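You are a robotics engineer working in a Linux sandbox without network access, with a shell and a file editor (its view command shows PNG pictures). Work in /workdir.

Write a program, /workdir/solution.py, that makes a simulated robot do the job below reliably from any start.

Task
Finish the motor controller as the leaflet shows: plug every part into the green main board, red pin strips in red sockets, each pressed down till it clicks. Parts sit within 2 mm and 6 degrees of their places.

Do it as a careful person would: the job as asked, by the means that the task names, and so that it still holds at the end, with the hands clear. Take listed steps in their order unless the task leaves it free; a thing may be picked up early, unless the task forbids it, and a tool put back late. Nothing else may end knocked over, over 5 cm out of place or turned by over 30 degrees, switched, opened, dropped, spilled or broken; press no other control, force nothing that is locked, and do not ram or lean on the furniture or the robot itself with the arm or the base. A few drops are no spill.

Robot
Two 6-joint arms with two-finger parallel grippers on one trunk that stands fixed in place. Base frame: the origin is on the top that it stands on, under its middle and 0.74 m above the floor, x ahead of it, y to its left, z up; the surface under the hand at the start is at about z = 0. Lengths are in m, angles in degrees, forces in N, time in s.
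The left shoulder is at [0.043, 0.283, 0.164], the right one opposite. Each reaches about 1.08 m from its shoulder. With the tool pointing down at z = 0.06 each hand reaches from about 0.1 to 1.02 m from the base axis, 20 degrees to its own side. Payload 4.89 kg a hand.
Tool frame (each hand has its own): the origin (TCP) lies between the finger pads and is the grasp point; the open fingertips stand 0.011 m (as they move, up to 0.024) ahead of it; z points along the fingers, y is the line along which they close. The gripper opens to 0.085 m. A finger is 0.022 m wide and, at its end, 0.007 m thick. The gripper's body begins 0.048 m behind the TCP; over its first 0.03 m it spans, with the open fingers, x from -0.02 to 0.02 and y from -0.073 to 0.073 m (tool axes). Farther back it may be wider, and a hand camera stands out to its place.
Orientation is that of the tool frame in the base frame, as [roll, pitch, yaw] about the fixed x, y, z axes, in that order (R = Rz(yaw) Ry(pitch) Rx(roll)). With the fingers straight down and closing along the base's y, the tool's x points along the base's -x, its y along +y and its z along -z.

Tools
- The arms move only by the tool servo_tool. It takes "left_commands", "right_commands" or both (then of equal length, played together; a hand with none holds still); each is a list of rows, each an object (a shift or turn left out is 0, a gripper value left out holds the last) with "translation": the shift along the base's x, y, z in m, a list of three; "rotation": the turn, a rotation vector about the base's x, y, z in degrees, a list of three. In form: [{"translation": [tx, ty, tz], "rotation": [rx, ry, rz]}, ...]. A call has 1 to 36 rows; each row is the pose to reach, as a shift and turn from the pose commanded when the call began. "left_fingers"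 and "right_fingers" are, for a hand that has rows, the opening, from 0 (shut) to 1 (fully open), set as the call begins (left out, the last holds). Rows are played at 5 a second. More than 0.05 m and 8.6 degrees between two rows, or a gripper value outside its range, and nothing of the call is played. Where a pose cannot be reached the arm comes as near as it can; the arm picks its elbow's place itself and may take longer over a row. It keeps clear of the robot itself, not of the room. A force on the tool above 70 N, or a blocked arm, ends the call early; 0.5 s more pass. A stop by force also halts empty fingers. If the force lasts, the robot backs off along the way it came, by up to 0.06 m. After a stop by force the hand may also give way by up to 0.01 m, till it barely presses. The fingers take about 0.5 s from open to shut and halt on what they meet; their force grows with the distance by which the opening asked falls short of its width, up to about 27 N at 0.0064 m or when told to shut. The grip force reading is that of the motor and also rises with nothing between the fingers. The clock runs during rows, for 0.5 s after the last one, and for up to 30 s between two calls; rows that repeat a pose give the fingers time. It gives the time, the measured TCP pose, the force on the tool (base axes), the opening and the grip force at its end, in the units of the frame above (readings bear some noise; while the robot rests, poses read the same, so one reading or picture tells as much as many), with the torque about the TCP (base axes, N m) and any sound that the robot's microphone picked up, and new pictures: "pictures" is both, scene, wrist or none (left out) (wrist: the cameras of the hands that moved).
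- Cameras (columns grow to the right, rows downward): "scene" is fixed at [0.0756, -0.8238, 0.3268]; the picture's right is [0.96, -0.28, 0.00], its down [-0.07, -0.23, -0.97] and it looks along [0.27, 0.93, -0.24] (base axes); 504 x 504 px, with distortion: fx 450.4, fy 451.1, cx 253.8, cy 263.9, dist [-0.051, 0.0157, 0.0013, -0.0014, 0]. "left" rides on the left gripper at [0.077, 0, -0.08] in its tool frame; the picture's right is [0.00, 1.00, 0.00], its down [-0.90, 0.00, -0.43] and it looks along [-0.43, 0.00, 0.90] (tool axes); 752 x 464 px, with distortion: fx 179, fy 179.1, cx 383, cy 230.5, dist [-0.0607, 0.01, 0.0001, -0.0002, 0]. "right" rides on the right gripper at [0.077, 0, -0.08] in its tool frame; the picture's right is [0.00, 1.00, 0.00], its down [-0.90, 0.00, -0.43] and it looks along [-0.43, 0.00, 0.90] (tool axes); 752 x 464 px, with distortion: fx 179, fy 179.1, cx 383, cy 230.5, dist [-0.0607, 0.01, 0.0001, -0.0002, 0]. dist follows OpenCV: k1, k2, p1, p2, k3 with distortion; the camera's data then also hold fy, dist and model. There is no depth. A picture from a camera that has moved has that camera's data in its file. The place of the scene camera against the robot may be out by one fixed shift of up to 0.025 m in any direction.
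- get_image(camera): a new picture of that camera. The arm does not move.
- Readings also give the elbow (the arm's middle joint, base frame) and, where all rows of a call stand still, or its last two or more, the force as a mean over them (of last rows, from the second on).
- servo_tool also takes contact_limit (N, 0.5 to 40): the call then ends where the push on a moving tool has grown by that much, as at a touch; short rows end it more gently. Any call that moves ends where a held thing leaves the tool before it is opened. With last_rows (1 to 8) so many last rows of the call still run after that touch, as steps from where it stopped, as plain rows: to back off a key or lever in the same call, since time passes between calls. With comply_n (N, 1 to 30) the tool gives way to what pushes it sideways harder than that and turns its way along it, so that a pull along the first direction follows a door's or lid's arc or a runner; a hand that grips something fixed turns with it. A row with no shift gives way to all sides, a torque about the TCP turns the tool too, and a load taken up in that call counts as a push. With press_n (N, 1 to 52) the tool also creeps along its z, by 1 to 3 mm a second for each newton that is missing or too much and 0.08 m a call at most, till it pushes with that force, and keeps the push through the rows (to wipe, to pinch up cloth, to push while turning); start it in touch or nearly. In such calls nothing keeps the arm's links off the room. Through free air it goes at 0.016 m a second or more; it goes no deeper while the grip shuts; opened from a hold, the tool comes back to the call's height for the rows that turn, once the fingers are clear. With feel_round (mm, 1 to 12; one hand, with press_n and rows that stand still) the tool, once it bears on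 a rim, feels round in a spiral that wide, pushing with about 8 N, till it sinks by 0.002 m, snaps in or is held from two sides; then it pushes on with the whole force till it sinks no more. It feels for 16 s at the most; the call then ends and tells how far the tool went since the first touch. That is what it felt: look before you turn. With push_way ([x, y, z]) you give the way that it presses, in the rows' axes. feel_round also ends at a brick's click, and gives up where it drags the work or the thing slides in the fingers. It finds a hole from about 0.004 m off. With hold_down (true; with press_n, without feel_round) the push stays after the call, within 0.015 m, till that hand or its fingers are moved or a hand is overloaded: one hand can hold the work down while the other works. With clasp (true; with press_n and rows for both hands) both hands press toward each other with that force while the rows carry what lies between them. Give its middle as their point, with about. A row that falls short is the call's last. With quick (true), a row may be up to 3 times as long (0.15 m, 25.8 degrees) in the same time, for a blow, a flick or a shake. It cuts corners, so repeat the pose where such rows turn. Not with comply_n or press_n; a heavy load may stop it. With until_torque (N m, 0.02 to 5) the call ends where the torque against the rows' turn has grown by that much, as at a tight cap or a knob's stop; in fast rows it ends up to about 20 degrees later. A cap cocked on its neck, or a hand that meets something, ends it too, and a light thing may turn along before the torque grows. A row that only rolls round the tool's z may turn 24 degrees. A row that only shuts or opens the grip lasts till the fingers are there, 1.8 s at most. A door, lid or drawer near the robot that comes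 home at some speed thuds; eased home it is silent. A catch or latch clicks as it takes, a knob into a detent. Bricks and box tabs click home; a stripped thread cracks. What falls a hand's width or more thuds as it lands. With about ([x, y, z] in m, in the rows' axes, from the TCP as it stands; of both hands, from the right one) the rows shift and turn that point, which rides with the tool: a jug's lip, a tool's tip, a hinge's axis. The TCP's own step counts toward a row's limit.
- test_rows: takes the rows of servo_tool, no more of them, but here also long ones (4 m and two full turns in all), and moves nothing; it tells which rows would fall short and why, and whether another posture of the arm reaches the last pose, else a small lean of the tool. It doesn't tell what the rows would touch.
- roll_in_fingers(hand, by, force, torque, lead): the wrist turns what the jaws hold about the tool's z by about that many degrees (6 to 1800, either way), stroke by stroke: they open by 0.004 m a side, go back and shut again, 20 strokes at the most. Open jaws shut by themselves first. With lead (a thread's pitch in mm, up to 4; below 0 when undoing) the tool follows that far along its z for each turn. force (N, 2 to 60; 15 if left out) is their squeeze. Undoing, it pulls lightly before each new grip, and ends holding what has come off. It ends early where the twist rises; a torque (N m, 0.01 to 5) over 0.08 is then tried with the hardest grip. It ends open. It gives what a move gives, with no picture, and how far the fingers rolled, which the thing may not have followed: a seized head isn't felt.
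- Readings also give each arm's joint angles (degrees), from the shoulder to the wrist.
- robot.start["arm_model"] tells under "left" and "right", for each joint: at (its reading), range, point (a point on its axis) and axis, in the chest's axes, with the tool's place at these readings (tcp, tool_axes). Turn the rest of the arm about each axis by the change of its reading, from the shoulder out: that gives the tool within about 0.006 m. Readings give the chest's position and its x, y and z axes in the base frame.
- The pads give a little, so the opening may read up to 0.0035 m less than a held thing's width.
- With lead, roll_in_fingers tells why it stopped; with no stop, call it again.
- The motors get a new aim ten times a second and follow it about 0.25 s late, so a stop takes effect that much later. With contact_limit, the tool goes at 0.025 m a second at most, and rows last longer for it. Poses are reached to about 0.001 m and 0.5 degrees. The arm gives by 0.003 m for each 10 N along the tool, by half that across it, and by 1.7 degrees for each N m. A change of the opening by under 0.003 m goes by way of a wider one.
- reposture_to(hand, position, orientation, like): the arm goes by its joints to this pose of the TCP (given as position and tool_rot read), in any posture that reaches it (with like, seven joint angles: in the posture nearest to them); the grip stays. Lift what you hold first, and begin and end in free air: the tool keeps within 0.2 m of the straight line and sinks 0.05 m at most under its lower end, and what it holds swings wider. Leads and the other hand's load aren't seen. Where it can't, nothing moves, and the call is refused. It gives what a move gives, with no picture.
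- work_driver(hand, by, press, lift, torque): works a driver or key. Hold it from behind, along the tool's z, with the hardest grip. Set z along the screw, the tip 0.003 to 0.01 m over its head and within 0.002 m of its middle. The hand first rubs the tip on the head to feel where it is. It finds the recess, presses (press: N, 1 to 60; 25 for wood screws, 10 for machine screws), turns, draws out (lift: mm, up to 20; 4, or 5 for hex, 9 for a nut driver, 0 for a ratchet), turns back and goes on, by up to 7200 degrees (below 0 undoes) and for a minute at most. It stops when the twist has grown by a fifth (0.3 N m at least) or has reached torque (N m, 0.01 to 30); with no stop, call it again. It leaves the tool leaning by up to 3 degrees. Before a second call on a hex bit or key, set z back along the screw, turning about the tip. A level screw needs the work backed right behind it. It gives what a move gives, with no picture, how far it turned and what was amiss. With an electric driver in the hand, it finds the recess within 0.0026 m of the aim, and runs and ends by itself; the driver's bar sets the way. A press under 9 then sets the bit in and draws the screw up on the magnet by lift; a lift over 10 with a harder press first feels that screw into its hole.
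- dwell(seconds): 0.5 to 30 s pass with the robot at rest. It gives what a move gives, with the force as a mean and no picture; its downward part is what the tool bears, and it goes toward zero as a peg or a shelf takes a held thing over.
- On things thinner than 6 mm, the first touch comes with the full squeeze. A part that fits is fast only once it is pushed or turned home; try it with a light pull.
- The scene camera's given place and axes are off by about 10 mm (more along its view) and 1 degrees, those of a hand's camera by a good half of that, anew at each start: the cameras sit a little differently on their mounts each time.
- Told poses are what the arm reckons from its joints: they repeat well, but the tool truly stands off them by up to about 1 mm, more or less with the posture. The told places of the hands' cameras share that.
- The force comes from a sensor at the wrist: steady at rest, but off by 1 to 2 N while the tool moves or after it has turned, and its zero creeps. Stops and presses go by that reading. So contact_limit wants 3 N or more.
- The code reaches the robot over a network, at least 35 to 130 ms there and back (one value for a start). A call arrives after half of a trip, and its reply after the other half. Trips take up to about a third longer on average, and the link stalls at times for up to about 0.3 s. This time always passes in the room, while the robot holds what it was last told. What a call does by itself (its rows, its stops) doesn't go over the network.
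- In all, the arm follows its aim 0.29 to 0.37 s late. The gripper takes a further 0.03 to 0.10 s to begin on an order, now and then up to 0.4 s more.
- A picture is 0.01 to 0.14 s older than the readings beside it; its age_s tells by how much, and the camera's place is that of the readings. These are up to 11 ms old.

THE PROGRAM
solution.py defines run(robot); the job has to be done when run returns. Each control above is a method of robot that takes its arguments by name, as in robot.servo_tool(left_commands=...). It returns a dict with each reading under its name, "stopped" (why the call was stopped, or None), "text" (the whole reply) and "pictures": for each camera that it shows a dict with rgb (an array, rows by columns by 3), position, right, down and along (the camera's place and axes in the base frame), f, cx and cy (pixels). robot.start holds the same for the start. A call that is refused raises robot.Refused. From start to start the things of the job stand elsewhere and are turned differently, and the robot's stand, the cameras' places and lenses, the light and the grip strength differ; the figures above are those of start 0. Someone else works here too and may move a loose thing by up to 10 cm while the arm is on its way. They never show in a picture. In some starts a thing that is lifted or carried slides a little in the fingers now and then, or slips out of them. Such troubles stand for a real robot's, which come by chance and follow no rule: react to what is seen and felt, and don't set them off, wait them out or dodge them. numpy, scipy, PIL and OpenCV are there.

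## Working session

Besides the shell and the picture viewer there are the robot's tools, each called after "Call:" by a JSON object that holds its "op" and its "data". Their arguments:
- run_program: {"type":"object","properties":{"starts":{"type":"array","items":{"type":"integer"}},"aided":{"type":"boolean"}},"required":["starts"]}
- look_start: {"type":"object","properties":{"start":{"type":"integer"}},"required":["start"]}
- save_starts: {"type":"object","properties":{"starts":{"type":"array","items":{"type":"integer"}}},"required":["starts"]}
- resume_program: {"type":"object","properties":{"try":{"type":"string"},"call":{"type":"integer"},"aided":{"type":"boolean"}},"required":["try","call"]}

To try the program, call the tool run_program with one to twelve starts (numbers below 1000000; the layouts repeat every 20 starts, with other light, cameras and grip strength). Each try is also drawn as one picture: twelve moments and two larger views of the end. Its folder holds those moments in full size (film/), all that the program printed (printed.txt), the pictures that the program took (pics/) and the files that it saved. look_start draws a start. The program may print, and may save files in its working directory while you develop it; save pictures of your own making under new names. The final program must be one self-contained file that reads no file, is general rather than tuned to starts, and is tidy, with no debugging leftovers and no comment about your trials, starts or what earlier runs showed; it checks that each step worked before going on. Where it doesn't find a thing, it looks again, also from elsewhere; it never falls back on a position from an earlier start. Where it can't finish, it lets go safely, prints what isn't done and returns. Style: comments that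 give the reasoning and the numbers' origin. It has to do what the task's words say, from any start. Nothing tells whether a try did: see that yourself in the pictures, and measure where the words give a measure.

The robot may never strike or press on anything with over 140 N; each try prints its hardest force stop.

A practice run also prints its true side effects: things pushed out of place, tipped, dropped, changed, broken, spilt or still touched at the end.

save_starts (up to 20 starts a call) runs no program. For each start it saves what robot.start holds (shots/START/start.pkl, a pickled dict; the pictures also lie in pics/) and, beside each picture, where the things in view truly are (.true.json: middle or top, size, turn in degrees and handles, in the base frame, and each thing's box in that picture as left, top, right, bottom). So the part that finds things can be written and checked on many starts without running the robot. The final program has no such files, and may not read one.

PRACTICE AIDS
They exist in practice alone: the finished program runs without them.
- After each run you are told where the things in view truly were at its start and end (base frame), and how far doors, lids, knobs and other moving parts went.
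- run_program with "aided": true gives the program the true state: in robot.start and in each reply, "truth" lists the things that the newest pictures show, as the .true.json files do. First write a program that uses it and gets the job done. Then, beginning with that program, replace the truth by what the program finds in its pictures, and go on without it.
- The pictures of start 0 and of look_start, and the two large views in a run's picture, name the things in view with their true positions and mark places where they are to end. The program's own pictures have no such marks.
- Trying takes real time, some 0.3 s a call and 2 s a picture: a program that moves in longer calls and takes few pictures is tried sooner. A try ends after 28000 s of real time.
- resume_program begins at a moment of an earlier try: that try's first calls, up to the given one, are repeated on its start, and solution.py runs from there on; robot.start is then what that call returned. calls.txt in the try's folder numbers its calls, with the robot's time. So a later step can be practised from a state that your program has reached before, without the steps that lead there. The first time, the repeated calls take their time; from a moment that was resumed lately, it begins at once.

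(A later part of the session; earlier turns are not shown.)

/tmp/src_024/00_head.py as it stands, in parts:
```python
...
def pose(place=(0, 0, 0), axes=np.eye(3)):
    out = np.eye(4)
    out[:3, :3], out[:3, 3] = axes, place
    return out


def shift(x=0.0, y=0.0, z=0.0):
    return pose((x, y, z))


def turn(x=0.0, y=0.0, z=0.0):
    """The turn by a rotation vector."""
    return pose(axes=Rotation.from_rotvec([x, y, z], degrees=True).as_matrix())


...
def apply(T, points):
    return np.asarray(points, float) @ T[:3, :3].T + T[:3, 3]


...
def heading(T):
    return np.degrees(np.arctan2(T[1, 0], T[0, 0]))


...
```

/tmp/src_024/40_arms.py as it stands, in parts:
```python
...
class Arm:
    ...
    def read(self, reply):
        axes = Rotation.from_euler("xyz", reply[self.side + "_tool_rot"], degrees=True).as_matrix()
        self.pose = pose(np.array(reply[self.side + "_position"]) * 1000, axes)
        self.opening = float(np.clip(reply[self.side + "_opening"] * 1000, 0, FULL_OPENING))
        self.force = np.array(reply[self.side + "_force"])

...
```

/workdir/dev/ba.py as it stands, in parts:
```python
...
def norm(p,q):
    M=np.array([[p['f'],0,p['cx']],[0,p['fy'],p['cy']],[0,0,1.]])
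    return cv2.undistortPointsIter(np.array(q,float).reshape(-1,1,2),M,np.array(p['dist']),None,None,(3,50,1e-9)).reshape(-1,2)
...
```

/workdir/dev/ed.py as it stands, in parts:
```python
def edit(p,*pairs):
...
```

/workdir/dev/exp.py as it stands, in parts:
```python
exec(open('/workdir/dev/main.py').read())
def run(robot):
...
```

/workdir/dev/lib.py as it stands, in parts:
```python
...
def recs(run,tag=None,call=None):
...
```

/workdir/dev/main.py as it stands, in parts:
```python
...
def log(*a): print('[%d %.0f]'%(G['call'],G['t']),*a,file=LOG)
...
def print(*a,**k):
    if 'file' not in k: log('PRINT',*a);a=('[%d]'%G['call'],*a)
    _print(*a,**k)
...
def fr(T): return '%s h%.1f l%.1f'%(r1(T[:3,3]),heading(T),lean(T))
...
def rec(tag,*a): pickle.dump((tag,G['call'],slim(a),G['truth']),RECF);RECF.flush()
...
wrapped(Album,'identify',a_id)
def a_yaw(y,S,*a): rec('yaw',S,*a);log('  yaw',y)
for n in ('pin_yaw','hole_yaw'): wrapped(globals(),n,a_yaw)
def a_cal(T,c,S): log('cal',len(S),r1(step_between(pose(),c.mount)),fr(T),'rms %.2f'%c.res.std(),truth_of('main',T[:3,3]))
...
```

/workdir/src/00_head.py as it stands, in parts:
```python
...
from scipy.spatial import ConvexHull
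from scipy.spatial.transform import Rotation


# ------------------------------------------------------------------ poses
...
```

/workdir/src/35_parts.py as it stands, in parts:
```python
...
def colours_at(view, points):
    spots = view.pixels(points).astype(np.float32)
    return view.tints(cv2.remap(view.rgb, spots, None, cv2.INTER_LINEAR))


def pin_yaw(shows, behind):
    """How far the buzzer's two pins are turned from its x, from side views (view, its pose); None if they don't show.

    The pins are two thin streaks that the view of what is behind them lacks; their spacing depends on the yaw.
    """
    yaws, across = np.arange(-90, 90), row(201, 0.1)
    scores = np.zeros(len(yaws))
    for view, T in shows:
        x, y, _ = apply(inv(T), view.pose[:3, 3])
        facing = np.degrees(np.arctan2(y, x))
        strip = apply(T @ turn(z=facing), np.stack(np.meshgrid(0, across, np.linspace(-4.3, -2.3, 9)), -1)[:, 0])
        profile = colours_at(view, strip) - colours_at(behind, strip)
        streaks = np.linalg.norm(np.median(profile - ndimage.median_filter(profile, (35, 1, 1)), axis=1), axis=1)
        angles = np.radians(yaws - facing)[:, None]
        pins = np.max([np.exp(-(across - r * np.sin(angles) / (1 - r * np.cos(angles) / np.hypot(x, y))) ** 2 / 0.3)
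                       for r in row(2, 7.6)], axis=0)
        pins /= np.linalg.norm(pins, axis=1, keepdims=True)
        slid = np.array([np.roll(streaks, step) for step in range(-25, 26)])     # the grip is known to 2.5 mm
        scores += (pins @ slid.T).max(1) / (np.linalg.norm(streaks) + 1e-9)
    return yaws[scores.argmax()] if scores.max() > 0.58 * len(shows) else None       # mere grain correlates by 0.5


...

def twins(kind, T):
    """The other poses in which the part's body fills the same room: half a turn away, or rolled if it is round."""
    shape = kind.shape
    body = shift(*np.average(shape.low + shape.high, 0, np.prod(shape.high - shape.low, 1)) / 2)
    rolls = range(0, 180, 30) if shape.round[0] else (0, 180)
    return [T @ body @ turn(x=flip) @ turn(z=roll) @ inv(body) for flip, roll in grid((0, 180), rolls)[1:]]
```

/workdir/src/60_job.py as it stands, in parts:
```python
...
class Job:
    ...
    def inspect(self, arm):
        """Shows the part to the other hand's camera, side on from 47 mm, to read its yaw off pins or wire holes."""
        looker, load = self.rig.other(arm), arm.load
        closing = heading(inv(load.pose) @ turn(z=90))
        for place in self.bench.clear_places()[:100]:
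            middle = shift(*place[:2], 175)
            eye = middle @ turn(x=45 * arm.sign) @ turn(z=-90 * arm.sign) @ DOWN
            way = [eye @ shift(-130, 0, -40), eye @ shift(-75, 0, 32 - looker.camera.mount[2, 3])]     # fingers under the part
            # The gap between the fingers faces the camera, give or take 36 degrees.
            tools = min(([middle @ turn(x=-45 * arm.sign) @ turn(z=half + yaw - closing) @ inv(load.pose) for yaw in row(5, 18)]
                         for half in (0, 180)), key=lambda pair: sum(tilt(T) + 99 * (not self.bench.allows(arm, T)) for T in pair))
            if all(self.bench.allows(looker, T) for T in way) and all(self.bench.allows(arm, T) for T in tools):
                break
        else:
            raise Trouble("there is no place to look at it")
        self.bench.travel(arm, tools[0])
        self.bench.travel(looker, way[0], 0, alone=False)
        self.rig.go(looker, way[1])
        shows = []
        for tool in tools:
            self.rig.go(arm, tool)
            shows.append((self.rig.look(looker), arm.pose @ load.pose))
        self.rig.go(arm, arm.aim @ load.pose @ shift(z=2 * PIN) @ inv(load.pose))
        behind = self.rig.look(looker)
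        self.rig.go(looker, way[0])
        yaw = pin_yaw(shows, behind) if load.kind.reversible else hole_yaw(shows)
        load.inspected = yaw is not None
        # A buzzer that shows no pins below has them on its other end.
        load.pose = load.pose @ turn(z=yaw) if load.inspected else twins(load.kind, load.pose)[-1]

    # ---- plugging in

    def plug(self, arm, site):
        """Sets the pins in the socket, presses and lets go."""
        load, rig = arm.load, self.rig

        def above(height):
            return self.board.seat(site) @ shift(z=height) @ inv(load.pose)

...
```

```bash
cd /workdir; cat dev/f.sh dev/sum.sh dev/ed.py dev/lib.py; cat dev/plugs2.py; ls runs | tail -20
```

```text
#!/bin/bash
# f.sh run pattern before after [width]
grep -B$3 -A${4:-0} "$2" /workdir/runs/$1/log.txt | sed "s/{'contact_limit': /{cl/; s/'press_n': /pn/; s/'feel_round': /fr/; s/  */ /g; s/\[ /[/g; s/ \]/]/g; s/stopped in row [0-9]* ([a-z]* hand): //" | cut -c1-${5:-150}; echo
#!/bin/bash
for r in /workdir/runs/$1*; do echo "$(basename $r): $(grep -h 'VERDICT\|END cpu\|Error' $r/log.txt | tr '\n' ' ' | sed 's/  */ /g')"; done
def edit(p,*pairs):
    import glob
    p=glob.glob('/workdir/src/%s*'%p)[0] if p[0].isdigit() else p
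    s=open(p).read()
    for a,b in pairs:
        if isinstance(a,tuple):
            i=s.index(a[0]);j=s.index(a[1],i+1) if a[1] else len(s);s=s[:i]+b+s[j:]
        else:
            assert s.count(a)==1,(p,a,s.count(a));s=s.replace(a,b)
    open(p,'w').write(s)
import os;os.environ['OPENBLAS_NUM_THREADS']='1'
import glob,pickle,time,sys
for _f in sorted(glob.glob('/workdir/src/*.py')): exec(compile(open(_f).read(),_f,'exec'))
np.set_printoptions(precision=2,suppress=True,linewidth=170)
def save(n,im): cv2.imwrite(n,np.ascontiguousarray(np.clip(im,0,255).astype(np.uint8)[...,::-1]))
def untint(t): return t@np.linalg.inv(TINT).T
def tile(ims,n,s=150):
    ims=[cv2.resize(np.clip(i,0,255).astype(np.uint8),None,fx=s/max(i.shape[:2]),fy=s/max(i.shape[:2]),interpolation=cv2.INTER_CUBIC) for i in ims]
    out=np.zeros((s*((len(ims)+n-1)//n),s*n,3),np.uint8)
    for k,i in enumerate(ims): out[k//n*s:k//n*s+i.shape[0],k%n*s:k%n*s+i.shape[1]]=i
    return out
def tcp(o,h): return pose(np.array(o[h+'_position'])*1e3,Rotation.from_euler('xyz',o[h+'_tool_rot'],degrees=True).as_matrix())
def moved(s,x,y,z=0): return Shape([(p,l+[x,y,z],h+[x,y,z],r) for p,l,h,r in s.solids])
def tune(make,x,groups,its=3,d=.25,spread=(2,2,2,3,3,3),sig=1.):
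    """groups: list of [patches,pose]; joint GN over shape numbers and poses by finite differences"""
    names=list(x);v=np.array([x[k] for k in names],float);v0=v.copy()
    def sh(v): return make(**dict(zip(names,v)))
    def res(P,s,T):
        r=[]
        for p in P: p.shape=s;p.compare(T,0,.02);r.append(((p.seen-p.model)*p.usable[...,None]).reshape(-1,3))
        return np.vstack(r)
    for it in range(its):
        H=np.eye(len(v))*(NOISE/sig)**2;g=H@(v0-v);s0=sh(v);S=[(sh(v+e*d),sh(v-e*d)) for e in np.eye(len(v))]
        for G in groups:
            P=G[0]
            for p in P:p.shape=s0
            G[1]=T=refine(P,G[1],spread,firm=.02).pose;r=res(P,s0,T);w=np.repeat((1+(r*r).sum(1)/OUTLIER**2)**-.5,3)
            J=np.array([(res(P,b,T)-res(P,a,T)).ravel()/2/d for a,b in S]+[(res(P,s0,nudged(T,-e))-res(P,s0,nudged(T,e))).ravel()/2/e.max() for e in np.diag([.25]*3+[1]*3)])
            A=(J*w)@J.T;b=(J*w)@r.ravel();n=len(v);A[n:,n:]+=np.diag(NOISE**2/np.square(spread));K=A[:n,n:]@np.linalg.inv(A[n:,n:])
            H+=A[:n,:n]-K@A[n:,:n];g+=b[:n]-K@b[n:]
        v=v+np.clip(np.linalg.solve(H,g),-1,1)
    for G in groups: res(G[0],sh(v),G[1])
    return {k:round(float(a),2) for k,a in zip(names,v)}
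def mkview(o,h,cam): return View(o['pictures'][h],cam,[(hand_shape(o[k+'_opening']*1e3),tcp(o,k)) for k in ('left','right')])
def load7(s):
    o=pickle.load(open(f'/workdir/runs/007_start{s}/out.pkl','rb'));c=pickle.load(open(f'/workdir/dev/cal_007_start{s}.pkl','rb'))
    cams={h:Camera(c[h][0]) for h in c};o['cams']=cams;o['board']=c['left'][1]
    o['S']=[mkview(r,h,cams[h]) for r in o['survey'] for h in cams]
    o['things']=list({(t['name'],tuple(t['centre'])):t for r in o['survey'] for t in r['truth']}.values())
    return o
def recs(run,tag=None,call=None):
    f=open(f'/workdir/runs/{run}/rec.pkl','rb')
    calls=[l for l in open(f'/workdir/runs/{run}/calls.txt') if 'servo_tool' in l or 'get_image' in l]
    pics=dict(zip([i+1 for i,l in enumerate(calls) if 'get_image' in l],sorted(glob.glob(f'/workdir/runs/{run}/pics/*.png'),key=lambda p:int(p.split('/')[-1].split('_')[0]))[3:]))
    def fat(x):
        if isinstance(x,tuple) and x and isinstance(x[0],str):
            if x[0]=='view':
                v=View.__new__(View);v.__dict__.update(x[2]);v.camera=Camera(x[3],x[4]);v.hands=[tuple(h) for h in fat(x[5])];v.number=x[1]
                v.rgb=cv2.imread(pics[x[1]])[...,::-1].copy();return v
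            if x[0]=='shape': return Shape(list(zip(*x[1:])))
            return [k for k in KINDS if k.name==x[1]][0]
        return [fat(y) for y in x] if isinstance(x,list) else x
    while True:
        try: t,c,a,truth=pickle.load(f)
        except (EOFError,pickle.UnpicklingError): return
        if tag in (None,t) and (call is None or c in np.atleast_1d(call)): yield c,fat(a),truth
def crop(v,p,r=40):
    u,w=v.pixels(np.array(p,float)).astype(int);return v.rgb[max(0,w-r):w+r,max(0,u-r):u+r]
def pair(p,T,soften=0): p.compare(T,soften,.3);return [untint(p.seen),untint(p.model)*(.6+.4*p.usable[...,None])]
def pic(run,call):
    calls=[l for l in open(f'/workdir/runs/{run}/calls.txt') if 'servo_tool' in l or 'get_image' in l]
    pics=dict(zip([i+1 for i,l in enumerate(calls) if 'get_image' in l],sorted(glob.glob(f'/workdir/runs/{run}/pics/*.png'),key=lambda p:int(p.split('/')[-1].split('_')[0]))[3:]))
    return cv2.imread(pics[call])[...,::-1]
def fileview(f,cam=None,opening=25):
    import json
    d=json.load(open(f[:-3]+'json'));d['rgb']=cv2.imread(f)[...,::-1].copy();v=View(d,cam or Camera(),[])
    v.hands=[(hand_shape(opening),v.told@inv(pose(CAMERA,np.array([[0,1,0],[-.9026,0,-.4305],[-.4305,0,.9026]]).T)))];return v
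import re,glob,sys,numpy as np,collections
st=collections.defaultdict(list)
def vec(s): return np.array(s.replace(',',' ').split(),float)
for f in sorted(sum((glob.glob('/workdir/runs/%s*/log.txt'%a) for a in sys.argv[1:]),[])):
    L=open(f).read().split('\n');kind=None;i=0
    for i,l in enumerate(L):
        if 'FILL' in l: kind=l.split('FILL ')[1][:6].replace('red bl','fuse').replace('yellow','fuse')
        if 'for_load' in l and '>' not in l and 'board' in L[i+1]:
            g=re.search(r'[xyz](\d+)/(\d+)\[(.*?)\]',l);w,p=float(g[1]),float(g[2]);z0=33.2+vec(g[3])[2]+np.cos(np.radians(p))*(np.sqrt(57.5**2-(w/2-5.5)**2)-33)
            seq=[];z=[]
            for m in L[i+1:i+30]:
                if 'FILL' in m: break
                if 'PRINT' in m: seq.append('FAIL') if 'All parts' not in m and not ('start27' in f) else 0;break
                empty=' op 0.0' in m;s='!' if 'snap' in m else ''
                g=re.search(r'\} \[(.*?)\] F \[(.*?)\]',m)
                if empty or not g: continue
                h=vec(g[1])[2]-z0
                if 'feel_round' in m: seq.append('feel'+s);z.append('%.1f'%h)
                elif "'press_n': 30" in m: seq.append('press'+s);z.append('%.1f'%h)
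                elif "'contact_limit': 4" in m: seq.append('creep'+s);z.append('%.1f'%h+('' if 'TOUCH' in m else 'n'))
            st[kind+': '+' '.join(seq)].append('/'.join(z))
for k in sorted(st): print(k,'|',' '.join(st[k][:16]))
021_start14
021_start19
021_start20
021_start27
022_start19
023_start19
024_start14
024_start15
024_start24
024_start27
024_start33
024_start39
024_start40
025_start41
025_start45
025_start46
025_start48
025_start49
025_start50
025_start57
```

```bash
cd /workdir; for s in 46 50 45; do echo == $s; grep -n -A48 "FILL buzzer" runs/025_start$s/log.txt | cut -c1-190 | head -52 | grep -v identify; done
```

```text
== 46
210:[390 744] FILL buzzer (17, -42)
212-[396 751]   for_lump Ry14/0[ 1.3 -0.8  1.5] (-0.7)
213-[398 759]    confirm like 0.83 [-0.1  0.1  0. ] [-0.  -0.  -0.3] TRUE d[-0.6 -0.9  0.5] y96 t0 h-103 l0
214-[399 761]    r {'contact_limit': 5} [ 318.6 -329.2   40.3] F [0.1, 0.7, 0.4] op 21.5 
215-[400 763]    r  [ 318.6 -329.2   40.3] F [0.1, 0.7, 0.2] op 13.5 
216-[402 765]   for_load Ry14/0[ 1.3 -0.8  1.9] (-0.2)
217-[404 772]    l  [444.4 117.4 111.1] F [1.2, 2.0, -1.8] op 0.0 
218-[418 783]   yaw 19
219-[418 783]   for_load Rx14/0[-1.   1.2  1.9] (-0.5)
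220-[421 791]   board [338.1 -29.6  32.9] h-89.3 l0.0
221-[423 792]   board [338.3 -29.4  33. ] h-89.3 l0.1
222-[425 797]    r {'contact_limit': 4} [297.7 -46.1  59.2] F [-1.1, 0.1, 1.7] op 13.5 
223-[426 799]    r {'press_n': 30} [299.4 -44.5  52.8] F [-0.5, -0.6, 20.4] op 13.5 
224-[431 805]   board [337.5 -29.6  33.5] h-89.1 l0.3
225-[431 805]    seen_in like -2.23 [-1.1 -1.6 -0. ] [ 0.2 -0.1 -2. ] TRUE d[-12.1  12.4  -5.2] y-47 t90 h-89 l0
226-[431 805] PRINT buzzer: it doesn't stand in its socket
227-[446 820]   board [337.2 -29.3  33.2] h-89.3 l0.0
228-[446 820] stock 5 mat [332.8 -29.5  -0. ] h-88.8 l0.0 leaf [524. -22.   0.] h0.0 l60.0
230-[453 834]   for_lump None
231-[453 834]   SHOVE left [308.9  -6.9  50.4] h-179.3 l180.0 [308.9 -12.9  50.4] h-179.3 l180.0
232-[455 852]    l  [308.5  -6.5  80.4] F [2.8, 4.3, 0.0] op 0.0 
233-[456 854]    l {'contact_limit': 4} [308.6  -6.6  50.2] F [-0.1, -0.1, 0.2] op 0.0 
234-[457 857]    l {'contact_limit': 4} [309.2 -13.   50.1] F [-0.4, 0.4, -0.4] op 0.0 
235-[457 857] PRINT buzzer: there was no room to grip it, so it was pushed aside
236-[472 872]   board [337.6 -29.3  32.8] h-89.1 l0.4
237-[472 872] stock 5 mat [333.2 -29.3  -0.1] h-88.8 l0.0 leaf [526. -22.   0.] h0.0 l60.0
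239-[479 886]   for_lump None
240-[479 886]   SHOVE left [315.  -69.4  50. ] h-149.1 l180.0 [310.4 -61.6  50. ] h-149.1 l180.0
241-[481 903]    l  [314.6 -68.7  79.7] F [-1.1, -1.6, 0.5] op 0.0 
242-[482 905]    l {'contact_limit': 4} [314.7 -69.8  49.9] F [-0.2, -0.3, -0.2] op 0.0 
243-[483 909]    l {'contact_limit': 4} [311.  -62.2  50. ] F [-0.3, -0.4, -0.2] op 0.0 
244-[483 909] PRINT buzzer: there was no room to grip it, so it was pushed aside
245-[498 924]   board [337.9 -29.6  33.1] h-89.1 l0.4
246-[498 924] stock 10 mat [332.8 -30.   -0.1] h-88.9 l0.0 leaf [524. -22.   0.] h0.0 l60.0
248-[505 937]   for_lump None
249-[505 937]   SHOVE left [312.8 -12.4  52.2] h-164.1 l180.0 [314.4 -18.1  52.2] h-164.1 l180.0
250-[507 956]    l  [312.9 -12.   82.4] F [0.5, 0.8, -0.4] op 0.0 
251-[508 958]    l {'contact_limit': 4} [312.6 -12.   52.4] F [0.1, -0.2, 0.2] op 0.0 
252-[509 960]    l {'contact_limit': 4} [314.4 -18.   52.3] F [-0.4, 0.3, -0.2] op 0.0 
253-[509 960] PRINT buzzer: there was no room to grip it, so it was pushed aside
254-[524 975]   board [337.4 -29.5  33.3] h-89.2 l0.0
255-[524 975] stock 5 mat [333.1 -29.4  -0.1] h-88.7 l0.0 leaf [524. -22.   0.] h0.0 l60.0
257-[531 988]   for_lump None
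258-[531 988]   SHOVE left [314.8 -17.8  50.7] h150.8 l180.0 [311.9 -23.1  50.7] h150.8 l180.0
--
325:[680 1261] FILL buzzer (17, -42)
== 50
214:[414 796] FILL buzzer (17, -42)
216-[421 808]   for_lump Ry14/0[ 1.3 -0.8  1.5] (-0.8)
217-[423 816]    confirm like 0.90 [-0.1  0.1  0. ] [ 0.   0.  -0.3] TRUE d[-0.4 -0.8  0.6] y-109 t0 h-99 l0
218-[424 818]    r {'contact_limit': 5} [ 212.9 -142.8   39.9] F [0.8, 0.0, 0.6] op 22.0 
219-[425 820]    r  [ 212.9 -142.8   39.8] F [0.2, -0.1, 0.6] op 14.0 
220-[427 822]   for_load Ry14/0[ 1.9 -1.1  1.4] (-0.2)
221-[429 829]    l  [388.6 125.4 112. ] F [2.8, -1.5, 1.1] op 0.0 
222-[443 841]   yaw -11
223-[443 841]   for_load Ry14/0[ 2.1 -0.7  1.4] (-0.3)
224-[446 852]   board [222.6  63.   33.2] h178.3 l0.3
225-[448 854]   board [222.6  62.8  33.3] h178.3 l0.2
226-[450 858]    r {'contact_limit': 4} [204.9 106.1  66.3] F [-0.5, 0.5, 0.4] op 13.6 ['stopped in row 7 (right hand): TOUCH']
227-[451 861]    r {'press_n': 12, 'feel_round': 2.5} [205.  107.1  60.2] F [-0.7, 0.2, 1.9] op 13.6 ['the right tool went since the first touch: [0.0001, 0.0007, -0.0056]', 'stopped in row 
228-[452 862]    r {'press_n': 30} [205.6 107.5  53.4] F [-2.1, -2.4, 21.5] op 13.6 
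229-[458 876]   board [222.3  62.3  33.1] h178.2 l0.4
230-[458 876]    seen_in like -1.18 [ 0.4  0.4 -0. ] [ 0.  0. -0.] TRUE d[11.9 -7.8 -4.3] y-130 t90 h178 l0
231-[458 876] PRINT buzzer: it doesn't stand in its socket
232-[473 893]   board [222.6  63.   32.7] h178.1 l0.1
233-[473 893] stock 13 mat [275.7  29.8  -0.1] h-90.0 l0.0 leaf [474.  30.   0.] h0.0 l60.0
236-[480 906]   for_lump Rx14/75[  0.2  -0.3 -10.1] > Lx14/15[-0.2  0.4  3.9] (-6.6)
237-[483 926]    confirm like 0.61 [0.9 0.4 0. ] [ 0.   0.  -1.7] TRUE d[ 0.4  0.3 -0.9] y-130 t90 h-130 l91
238-[484 928]    r {'contact_limit': 5} [198.  107.8  55. ] F [0.2, 0.2, -0.1] op 22.0 
239-[485 930]    r  [198.8 107.4  55.4] F [-0.6, -0.2, -0.3] op 13.6 
240-[487 932]   for_load Rx14/75[  0.1  -0.2 -10.7] > Lx14/15[ 0.4 -0.8  3. ] (-2.2)
241-[491 941]    hand_over like 0.88 [-0.1  0.7  0.1] [ 0.  -1.3 -0.1] TRUE d[0.3 0.3 0.4] y140 t30 h153 l30
242-[492 944]    l {'contact_limit': 5} [388.6  23.7 103.4] F [0.2, 0.1, -0.4] op 22.0 
243-[493 945]    l  [388.1  23.9 103.6] F [-2.4, 0.5, 0.6] op 14.0 
244-[496 952]   for_load Lx14/15[ 0.7 -1.1  3.2] (-0.2)
245-[498 963]    r  [ 388.3 -115.3  111.8] F [4.8, -13.8, 2.7] op 0.0 
246-[512 975]   yaw -15
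247-[512 975]   for_load Ly14/15[-0.9  0.9  3.2] (-0.7)
248-[515 982]   board [222.3  62.1  32.9] h178.3 l0.3
249-[517 983]   board [222.4  61.9  32.5] h178.4 l0.4
250-[519 987]    l {'contact_limit': 4} [211.9  98.8  65.6] F [0.0, 0.8, 0.8] op 13.6 ['stopped in row 8 (left hand): TOUCH']
251-[520 990]    l {'press_n': 12, 'feel_round': 2.5} [211.7  98.8  60.1] F [-0.8, 0.6, 1.1] op 13.6 ['the left tool went since the first touch: [-0.0003, -0.0005, -0.0009]', 'heard: snap', 
252-[523 996]    l  [206.8 104.6  98.5] F [1.6, -0.6, -1.8] op 0.0 
253-[524 997]    l {'contact_limit': 5} [207.1 104.6  76.1] F [-0.2, 0.4, 0.5] op 0.0 
254-[525 1001]    l {'contact_limit': 4} [207.1 104.1  67.9] F [-0.1, -0.2, 0.7] op 0.0 ['stopped in row 15 (left hand): TOUCH']
255-[526 1003]    l {'press_n': 30} [207.2 103.6  67.5] F [-4.2, 3.3, 28.8] op 0.0 
256-[528 1005]   home 68.4
257-[530 1007]   board [222.4  62.3  33.3] h178.2 l0.4
258-[530 1007]    seen_in like 0.82 [ 0.  -0.1  0. ] [-0.2 -0.1 -0.5] TRUE d[-0.3 -0.1  0.5] y-1 t0 h178 l0
259-[530 1007] FILL terminal block (50, -42)
261-[537 1019]   for_lump Lx21/0[-0.  -0.   5.5] (-0.4)
262-[540 1030]    confirm like 0.60 [-0.4 -0.6  0. ] [ 0.  -0.   0.1] TRUE d[-0.6 -0.5  0.3] y140 t0 h140 l0
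== 45
230:[440 811] FILL buzzer (17, -42)
232-[447 821]   for_lump Ry14/0[ 1.3 -0.8  1.5] (-0.7)
233-[449 832]    confirm like 0.83 [-0.4 -0.7  0. ] [-0.   0.  -0.5] TRUE d[-1.4 -0.4  0.5] y-85 t0 h-111 l0
234-[450 834]    r {'contact_limit': 5} [ 478.5 -228.4   39.8] F [0.1, 0.6, -0.7] op 22.1 
235-[451 835]    r  [ 478.4 -228.3   39.8] F [0.7, 0.0, -0.1] op 14.0 
236-[453 838]   for_load Ry14/0[ 1.6 -0.9  1.4] (-0.2)
237-[455 844]    l  [304.   -7.4 111.2] F [1.9, 1.1, -0.8] op 0.0 
238-[469 855]   yaw 26
239-[469 855] PRINT buzzer: it can't be brought to its socket as it is held
240-[474 880]    r {'contact_limit': 4} [256.8 -19.3  38.9] F [-0.1, -0.8, -0.4] op 14.0 
241-[489 895]   board [374.   22.   33.2] h-90.6 l0.4
242-[489 895] stock 4 mat [369.1  22.2  -0.1] h-90.4 l0.0 leaf [576.  38.   0.] h1.0 l60.0
244-[496 909]   for_lump Lx14/90[-2.6  4.5 -5. ] > Ry14/30[5.9 3.4 8.6] (-4.0)
245-[499 921]    confirm like 0.88 [-0.3 -0.2  0. ] [ 0.   0.  -1.7] TRUE d[-1.2 -1.   0.3] y-176 t90 h-174 l91
246-[500 923]    l {'contact_limit': 5} [267.4   0.   34. ] F [-0.4, 0.2, 0.4] op 22.1 
247-[501 924]    l {'contact_limit': 4} [267.5   0.1  33.1] F [-0.4, 0.8, 2.7] op 22.1 
248-[502 926]    l  [267.3   0.1  33.2] F [-1.1, 0.4, 2.8] op 14.0 
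249-[504 928]   for_load Lx14/90[-3.   5.3 -5.3] > Ry14/30[7.3 4.2 8.9] (-3.0)
250-[508 936]    hand_over like 0.70 [ 0.  -1.1 -0.8] [ 0.   0.5 -0. ] TRUE d[ 0.6  0.3 -0.5] y-123 t51 h139 l52
251-[509 938]    r {'contact_limit': 5} [246.8 -20.7 110.8] F [0.5, -0.6, -0.4] op 22.4 
252-[510 940]    r  [246.8 -20.9 110.6] F [0.0, -2.9, -0.2] op 14.0 
253-[513 946]   for_load Ry14/30[7.3 4.2 9.5] (-0.5)
254-[515 953]    l  [255.4  18.4 111.4] F [1.7, 0.6, -0.7] op 0.0 
255-[529 964]   yaw -84
256-[529 964]   for_load Rx14/30[-3.4  7.7  9.5] (-0.5)
257-[532 971]   board [373.8  21.4  33.4] h-90.6 l0.1
258-[534 973]   board [373.8  21.4  33.5] h-90.6 l0.2
259-[536 978]    r {'contact_limit': 4} [328.9   2.9  64.6] F [-0.4, 0.3, 2.4] op 14.0 
260-[537 980]    r {'press_n': 30} [329.3   3.6  62.8] F [1.2, -2.0, 28.8] op 13.7 
261-[543 994]   board [373.7  21.   33.3] h-90.7 l0.4
262-[543 994]    seen_in like 0.94 [-1.6  3.2  0. ] [-0.3 -0.1  0.6] TRUE d[-1.5  2.5 -0. ] y93 t3 h-91 l0
263-[543 994] PRINT buzzer: it doesn't stand in its socket
264-[558 1010]   board [373.8  21.6  33.5] h-90.6 l0.4
265-[558 1010] stock 10 mat [368.8  21.3  -0.1] h-90.5 l0.0 leaf [576.  38.   0.] h1.0 l60.0
267-[565 1023]   for_lump Ly14/0[-2.6 -1.5  4. ] (-1.6)
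268-[567 1034]    confirm like 0.73 [-0.7 -0.8  0. ] [-0.   0.1  1.3] TRUE d[-0.8  0.   2.1] y93 t3 h25 l0
269-[568 1036]    l {'contact_limit': 5} [332.5   2.7  60.1] F [-0.1, 0.3, 0.2] op 22.1 
270-[569 1037]    l  [332.5   2.7  60. ] F [-0.2, 0.5, 0.4] op 14.0 
271-[571 1040]   for_load Ly14/0[-2.5 -1.5  4.1] (-0.3)
272-[573 1046]    r  [ 304.8 -247.9  111.5] F [1.2, 4.4, -3.6] op 0.0 
273-[587 1057]   yaw 70
274-[587 1057]   for_load Ly14/0[ 2.3 -1.9  4.1] (-0.1)
275-[590 1064]   board [373.3  20.9  33.1] h-90.7 l0.2
276-[592 1066]   board [373.5  21.   33.3] h-90.8 l0.2
277-[594 1072]    l {'contact_limit': 4} [328.9   1.9  62.6] F [-1.5, -0.4, 0.2] op 14.0 ['stopped in row 14 (left hand): TOUCH']
278-[595 1074]    l {'press_n': 30} [328.9   1.5  60. ] F [-9.5, 4.5, 28.4] op 13.7 ['heard: snap']
```

```bash
cd /workdir; python3 dev/plugs2.py 019 02 | cut -c1-330
```

```text
buzzer: creep feel press FAIL | 7.2/1.1/-5.7
buzzer: creep feel! | 4.0/-1.5 5.3/0.0 3.9/-0.1 5.2/0.7 3.7/-1.9 4.2/-1.2 5.6/0.1 4.0/-0.8
buzzer: creep press FAIL | 0.2n/-0.9 0.7n/-1.1 -0.4n/-6.8
buzzer: creep press! | 3.2/-8.3 1.5/-6.1 0.2/-3.4 0.8/-1.8 -0.6n/-7.8
buzzer: creep! | 0.3 -0.1 -0.2 -0.1 -0.6n -0.7
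fuse: creep feel press FAIL | 6.5/0.4/-3.9
fuse: creep feel! | 4.9/-1.0 5.8/0.4 4.6/-0.8 4.8/-0.7 5.3/1.5 5.7/1.5 5.7/-0.1 5.2/0.8 6.1/0.1 3.4/-1.4 5.8/0.5 4.7/-0.9 5.7/-2.0 5.4/-0.5 4.5/-0.9 6.3/1.1
proces: creep feel press | 4.4/-0.5/-0.8 4.8/0.0/-0.9 3.8/0.6/0.6
proces: creep feel press FAIL | 5.9/0.8/-0.1
proces: creep feel! | 4.2/-0.6 5.2/-0.3 5.2/0.1 5.9/1.0 5.2/-0.3 3.9/0.2
proces: creep press | 1.1/0.1 0.8/0.5 0.3/0.0
proces: creep press! | 0.6/-1.9 1.1/-0.1 1.3/-0.3 0.9/-0.1 1.1/-1.8 1.1/-0.1
proces: creep! | -0.2 0.1
radio :  | 
radio : creep feel press | 4.9/0.4/0.3 6.0/0.5/0.4 3.9/0.4/0.1 4.5/0.2/0.2 4.4/0.0/-0.2 5.3/0.1/-0.1
radio : creep feel press! | 4.1/1.5/-0.2 4.4/0.4/-4.4 5.2/0.7/0.5
radio : creep feel! | 6.5/2.1 5.1/0.4 5.8/1.0 5.3/0.3 5.3/-0.1 7.1/0.8 4.8/-1.2 4.2/-0.8 5.0/-1.4 5.5/0.6 5.4/0.7 5.3/0.1 5.2/0.9 7.4/1.6 4.7/-0.1
radio : creep press | 3.3/-0.4
radio : creep press FAIL | 2.6/0.6
radio : creep press! | 3.5/-3.1 4.0/-3.5
relay : creep feel creep feel press! | 5.1/2.8/6.7/2.1/-0.7 5.0/1.9/5.3/2.4/-0.9
relay : creep feel press FAIL | 6.7/0.7/0.6 6.2/0.1/-0.5
relay : creep feel press! | 4.9/2.2/-3.4 5.3/1.2/-1.0 6.8/2.4/-0.3 4.7/2.1/-0.9 5.5/1.9/-0.1 5.3/2.3/-0.7 5.5/2.8/-0.1 5.8/2.3/-0.5 4.3/0.9/-1.8 7.7/4.0/1.6 6.6/3.5/-0.7 5.1/2.7/-2.3 5.3/2.4/-3.8 4.9/2.3/-1.2 5.4/2.7/-0.6
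relay : creep feel! | 5.3/-0.2 5.9/0.4
steppe: creep feel creep feel press FAIL | 7.8/3.3/4.3/2.7/0.8
steppe: creep feel press! FAIL | 5.5/-0.6/-1.1
steppe: creep feel! | 5.5/-0.3 5.7/-0.2 5.0/-0.6 5.0/-0.3 4.3/-1.4 6.0/0.0 5.3/-0.3 5.8/0.4 5.1/-0.2 5.3/0.0 4.8/0.0 4.6/-0.7 4.7/-0.4 4.2/-0.1 4.9/-0.3 5.3/0.1
steppe: creep press! | 1.4/-4.7 0.8n/-3.7 0.0/-4.7 1.9/-0.5 -0.9n/-2.0 0.6n/-3.6 0.5n/-3.8 0.6n/-1.0 0.6/-1.2 0.4n/-0.5 0.5n/-0.7 0.7n/-4.1 1.0n/-3.6 0.6n/-3.8 1.6/-2.0
steppe: creep! | 0.0 -0.3 -0.2 2.4 -0.3n -0.3n 0.2 -0.2 -0.3 0.0n -0.5 -1.3 -1.0 0.1 -0.1 -0.3
termin: creep feel! | 5.3/-0.5 6.0/0.7 5.7/-0.4 4.3/-0.3 7.4/1.7 5.9/1.9 5.5/-0.4 4.3/-0.5
termin: creep press! | 0.3n/-1.6 1.1/-0.8 0.2n/-1.1 0.6n/-7.7 0.6/-0.6 1.1/-0.1 0.9n/-0.4 0.5n/-2.9 0.4n/-7.4 4.6/-0.7
termin: creep! | -0.4 0.0
```

```bash
cd /workdir; cat dev/t21.py; cat dev/t26.py
```

```text
exec(open('/workdir/dev/lib.py').read())
for r in sorted(glob.glob('runs/0[12]*/rec.pkl'))[4:]:
    r=r.split('/')[1]
    for c,a,tr in recs(r,'yaw'):
        S=a[0];v,T=S[-1];p=T[:3,3]
        t=min(tr,key=lambda t:np.linalg.norm(np.array(t['centre'])*1e3-p))
        if 'buzzer' not in t['name']: continue
        k=int(np.linalg.norm(v.hands[1][1][:3,3]-p)<np.linalg.norm(v.hands[0][1][:3,3]-p))
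        L=inv(v.hands[k][1])@T;m=apply(L,BUZZER.middle)
        H=(a[1] if len(a)>1 else v).hands[k][1]
        out=[apply(inv(H),np.array(t['centre'])*1e3)-m]
        for c2,a2,tr2 in recs(r,'board',range(c,c+7)):
            H=a2[0][0].hands[k][1];t=[t for t in tr2 if 'buzz' in t['name']]
            if t: out.append(apply(inv(H),np.array(t[0]['centre'])*1e3)-m)
        print(r.ljust(12),c,'LR'[k],'assumed',np.round(m,1),'err',*np.round(out,1))
# quasi-static pushing test of the shove planner
exec(open('/workdir/dev/t24.py').read())
def poly(p): p=p.reshape(-1,3)[:,:2];return p[ConvexHull(p).vertices]
def contact(A,B):
    best=None
    for P,Q,s in ((B,A,1),(A,B,-1)):
        e=np.roll(P,-1,0)-P;n=np.c_[e[:,1],-e[:,0]]/np.linalg.norm(e,axis=1)[:,None]
        d=n@Q.T-(n*P).sum(1)[:,None];i=d.min(1).argmax()
        if best is None or d[i].min()>best[0]: best=(d[i].min(),s*n[i])
    if best[0]>-.02: return
    a,I=cv2.intersectConvexConvex(np.float32(A-A[0]),np.float32(B-A[0]))
    return None if I is None else (-best[0],best[1],I.reshape(-1,2).mean(0)+A[0])
def simulate(b,l,start,end,rng):
    S=b.board.shape();O=[poly(apply(b.board.pose,c)) for c,lo,hi in zip(S.corners[2:],S.low[2:],S.high[2:]) if (hi-lo).min()>1 and lo[2]+33<l.place[2]+3]
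    O=[o for o in O if span(o.mean(0),l.place)<80];T=l.pose;A0=poly(apply(T,l.kind.shape.corners));c0=l.place[:2];q=np.zeros(3)
    def cur(q): return (A0-c0)@turn(z=np.degrees(q[2]))[:2,:2].T+c0+q[:2]
    F=poly(apply(start,(CORNERS-.5)*(22,15,1)))+rng.normal(0,.6,2);d=(end-start)[:2,3]
    for s in np.linspace(0,1,int(np.linalg.norm(d))+2):
        old=q.copy();near=[o for o in O if np.linalg.norm(o.mean(0)-c0-q[:2])<np.linalg.norm(o[0]-o[2])/2+16]
        for it in range(25):
            deep=0
            for B in [F+s*d]+near:
                k=contact(cur(q),B)
                if k: dep,n,p=k;r=p-c0-q[:2];m=r[0]*n[1]-r[1]*n[0];q+=dep/(1+m*m/40)*np.r_[n,m/40];deep=max(deep,dep)
            if deep<.06: break
        if deep>.5: q=old;break
    return Lump(l.kind,shift(*c0+q[:2])@turn(z=np.degrees(q[2]))@shift(*-c0)@T)
b=layout(4);allr=[]
for i in map(int,sys.argv[2:]):
    rng=np.random.default_rng(i);site=b.board.sites[i];res=[];t0=time.time()
    for n in range(int(sys.argv[1])):
        l=fallen(b,site,rng);p=Planner(b,site);C=p.all_choices();r2=np.random.default_rng(n)
        for k in range(12):
            if any(p.judged(C,l.pose,b.things(l),4,.5)): break
            try: arm,s,e=p.shove(l)
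            except Trouble: k='X%d(%.0f,%.0f)'%(k,*apply(inv(b.board.pose),l.place)[:2]);break
            l=simulate(b,l,s,e,r2);b.lumps=[l]
        else: k='L(%.0f,%.0f)'%tuple(apply(inv(b.board.pose),l.place)[:2])
        if k: res.append(k)
    print(site.kind.name[:6],*res,'t%.0f'%(time.time()-t0))
```

```bash
cd /workdir; cat > dev/t27.py <<'E'
exec(open('/workdir/dev/lib.py').read())
def pin_fit(shows, behind, along):
    yaws, across, offs = np.arange(-90, 90), row(201, 0.1), row(41,.2)
    total = np.zeros((len(offs),len(yaws), 51));per=[];lev=[]
    for view, T in shows:
        x, y, _ = apply(inv(T), view.pose[:3, 3])
        facing = np.degrees(np.arctan2(y, x))
        strip = apply(T @ turn(z=facing), np.stack(np.meshgrid(0, across, np.linspace(-4.3, -2.3, 9)), -1)[:, 0])
        profile = colours_at(view, strip) - colours_at(behind, strip)
        streaks = np.linalg.norm(np.median(profile - ndimage.median_filter(profile, (35, 1, 1)), axis=1), axis=1)
        angles = np.radians(yaws - facing)[:, None]
        pins = np.max([np.exp(-(across - r * np.sin(angles) / (1 - r * np.cos(angles) / np.hypot(x, y))) ** 2 / 0.3)
                       for r in row(2, 7.6)], axis=0)
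        pins /= np.linalg.norm(pins, axis=1, keepdims=True)
        slid = np.array([np.roll(streaks, -step) for step in range(-35, 36)])
        per.append(pins @ slid.T/ (np.linalg.norm(streaks) + 1e-9));lev.append(turn(z=facing)[:3,1]@along)
    per=np.array(per);k=per.max(2).sum(0).argmax();sl=(per[:,k].argmax(1)-35)/10
    from scipy.stats import theilslopes
    return yaws[k],per[:,k].max(1),sl,np.array(lev),theilslopes(sl,lev)[0]
for r in sorted(glob.glob('runs/0[12]*/rec.pkl'))[4:]:
    r=r.split('/')[1]
    for c,a,tr in recs(r,'yaw'):
        S=a[0];v,T=S[-1];p=T[:3,3]
        t=min(tr,key=lambda t:np.linalg.norm(np.array(t['centre'])*1e3-p))
        if 'buzzer' not in t['name'] or len(a)<2: continue
        k=int(np.linalg.norm(v.hands[1][1][:3,3]-p)<np.linalg.norm(v.hands[0][1][:3,3]-p))
        L=inv(v.hands[k][1])@T;m=apply(L,BUZZER.middle)
        H=a[1].hands[k][1]
        out=[apply(inv(H),np.array(t['centre'])*1e3)-m]
        for c2,a2,tr2 in recs(r,'board',range(c,c+7)):
            H=a2[0][0].hands[k][1];t=[t for t in tr2 if 'buzz' in t['name']]
            if t: out.append(apply(inv(H),np.array(t[0]['centre'])*1e3)-m)
        along=np.cross(inv(L)[:3,1],UP)
        y,sc,sl,lev,e=pin_fit([tuple(s) for s in S],a[1],along)
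        print(r.ljust(12),c,'LR'[k],'yaw',y,'sc',sc,'slides',sl,'e %.1f'%e,'truth',np.round(np.array(out)@L[:3,:3]@along,1))
E
python3 dev/t27.py
```

```text
025_start41  782 L yaw -15 sc [0.94 0.88 0.94 0.91 0.96] slides [-0.1 -0.1  0.2  0.5  0.6] e -0.7 truth [ 0.2 -0.6 -0.5]
025_start45  469 R yaw 26 sc [0.89 0.96 0.97 0.94 0.98] slides [-0.1 -0.4 -0.5 -0.7 -0.8] e 0.6 truth [0.9]
025_start45  529 R yaw -84 sc [0.94 0.97 0.92 0.95 0.97] slides [-0.1 -0.2 -0.6 -0.9 -1.2] e -1.0 truth [-1.7 -1.3 -1.2]
025_start45  587 L yaw 70 sc [0.94 0.87 0.89 0.85 0.88] slides [1.4 1.  1.  0.7 0.8] e -0.5 truth [-0.8 -0.3 -0.7]
025_start46  418 R yaw 19 sc [0.94 0.92 0.95 0.9  0.96] slides [ 0.4  0.1 -0.3 -0.8 -1.3] e 1.5 truth [1.4 1.5 1.3]
025_start48  436 R yaw -23 sc [0.75 0.87 0.81 0.9  0.72] slides [0.6 0.9 0.9 1.3 1.4] e 0.7 truth [ 0.   0.9 -0. ]
025_start49  436 R yaw 58 sc [0.96 0.91 0.91 0.94 0.9 ] slides [0.2 0.1 0.4 0.8 0.3] e -0.3 truth [-0.4 -0.6 -0.1]
025_start50  443 R yaw -11 sc [0.93 0.98 0.9  0.99 0.97] slides [ 0.5  0.2 -0.1 -0.4 -0.7] e 1.0 truth [1.5 2.  2.5]
025_start50  512 L yaw -15 sc [0.93 0.87 0.93 0.89 0.93] slides [ 0.3 -0.2 -0.2 -0.2  0.3] e 0.0 truth [ 0.1 -0.2 -0.3]
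025_start57  456 R yaw -5 sc [0.89 0.92 0.97 0.98 0.95] slides [-1.1 -0.7 -0.4 -0.1  0. ] e -1.0 truth [-0.5  0.1 -0.5]
```

```bash
cd /workdir; cp -r src /tmp/src_025; cat > /tmp/e.py <<'E'
exec(open('dev/ed.py').read())
edit('00',("from scipy.spatial.transform import Rotation\n","from scipy.spatial.transform import Rotation\nfrom scipy.stats import theilslopes\n"))
edit('35',(("def pin_yaw","def twins"),'''def read_pins(shows, behind):
    """The buzzer's true pose in its supposed one, from side views (view, supposed pose); None if no pins show.

    The pins are two thin streaks that the view of what is behind them lacks. Their spacing tells the yaw,
    and their wandering from view to view how far the buzzer sits toward the camera.
    """
    yaws, across, steps = np.arange(-90, 90), row(201, 0.1), np.arange(-30, 31)     # the grip is known to 3 mm
    scores, facings = [], []
    for view, T in shows:
        x, y, _ = apply(inv(T), view.pose[:3, 3])
        facings.append(np.degrees(np.arctan2(y, x)))
        strip = apply(T @ turn(z=facings[-1]), np.stack(np.meshgrid(0, across, np.linspace(-4.3, -2.3, 9)), -1)[:, 0])
        profile = colours_at(view, strip) - colours_at(behind, strip)
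        streaks = np.linalg.norm(np.median(profile - ndimage.median_filter(profile, (35, 1, 1)), axis=1), axis=1)
        angles = np.radians(yaws - facings[-1])[:, None]
        pins = np.max([np.exp(-(across - r * np.sin(angles) / (1 - r * np.cos(angles) / np.hypot(x, y))) ** 2 / 0.3)
                       for r in row(2, 7.6)], axis=0)
        slid = np.array([np.roll(streaks, -step) for step in steps]) / (np.linalg.norm(streaks) + 1e-9)
        scores.append(pins @ slid.T / np.linalg.norm(pins, axis=1, keepdims=True))
    agreement = np.max(scores, axis=2).mean(0)
    if agreement.max() < 0.58:       # mere grain correlates by 0.5
        return None
    middle = facings[len(facings) // 2]
    wander = 0.1 * steps[np.argmax(scores, axis=2)[:, agreement.argmax()]]
    toward = theilslopes(wander, np.sin(np.radians(middle - np.array(facings))))[0]
    return turn(z=middle) @ shift(toward) @ turn(z=yaws[agreement.argmax()] - middle)


def read_holes(shows):
    """No turn or half a turn, by whether the terminal block's grey wire holes show on the side that faces the camera."""
    view, T = shows[len(shows) // 2]
    side = np.sign(apply(inv(T), view.pose[:3, 3])[1])
    face = np.stack(np.meshgrid(row(40, 0.3), 6.5 * side, np.linspace(6.5, 13, 20)), -1)[0]
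    orange = np.linalg.norm(colours_at(view, apply(T, face))[..., 1:], axis=-1)
    holes = (orange < 0.5 * np.percentile(orange, 80)).mean() > 0.12     # they make up a third of that band
    return turn(z=0 if holes == (side < 0) else 180)


'''))
edit('60',(("        yaw = pin_yaw(","    # ---- plugging"),'''        fix = read_pins(shows, behind) if load.kind.reversible else read_holes(shows)
        load.inspected = fix is not None
        # A buzzer that shows no pins below has them on its other end.
        load.pose = load.pose @ fix if load.inspected else twins(load.kind, load.pose)[-1]

'''))
edit('dev/main.py',("log('  yaw',y)","log('  yaw',y is not None and fr(y))"),("('pin_yaw','hole_yaw')","('read_pins','read_holes')"))
E
python3 /tmp/e.py; cat > /tmp/t.py <<'E'
s=open('dev/t27.py').read().replace("        print(r.ljust","        F=read_pins([tuple(s) for s in S],a[1]);print('%.0f %.1f'%(heading(F),F[:3,3]@along),end=' ')\n        print(r.ljust").replace("runs/0[12]*/rec.pkl'))[4:]","runs/025*/rec.pkl'))")
exec(s)
E
python3 /tmp/t.py | cut -c1-40,100-150
```

```text
-15 -0.7 025_start41  782 L yaw -15 sc [ e -0.7 truth [ 0.2 -0.6 -0.5]
26 0.5 025_start45  469 R yaw 26 sc [0.80.6 truth [0.9]
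-84 -1.0 025_start45  529 R yaw -84 sc [ e -1.0 truth [-1.7 -1.3 -1.2]
70 -0.5 025_start45  587 L yaw 70 sc [0. truth [-0.8 -0.3 -0.7]
19 1.5 025_start46  418 R yaw 19 sc [0.91.5 truth [1.4 1.5 1.3]
-23 0.7 025_start48  436 R yaw -23 sc [0 truth [ 0.   0.9 -0. ]
58 -0.3 025_start49  436 R yaw 58 sc [0. truth [-0.4 -0.6 -0.1]
-11 1.0 025_start50  443 R yaw -11 sc [0e 1.0 truth [1.5 2.  2.5]
-15 0.0 025_start50  512 L yaw -15 sc [0e 0.0 truth [ 0.1 -0.2 -0.3]
-5 -1.0 025_start57  456 R yaw -5 sc [0. -1.0 truth [-0.5  0.1 -0.5]
```

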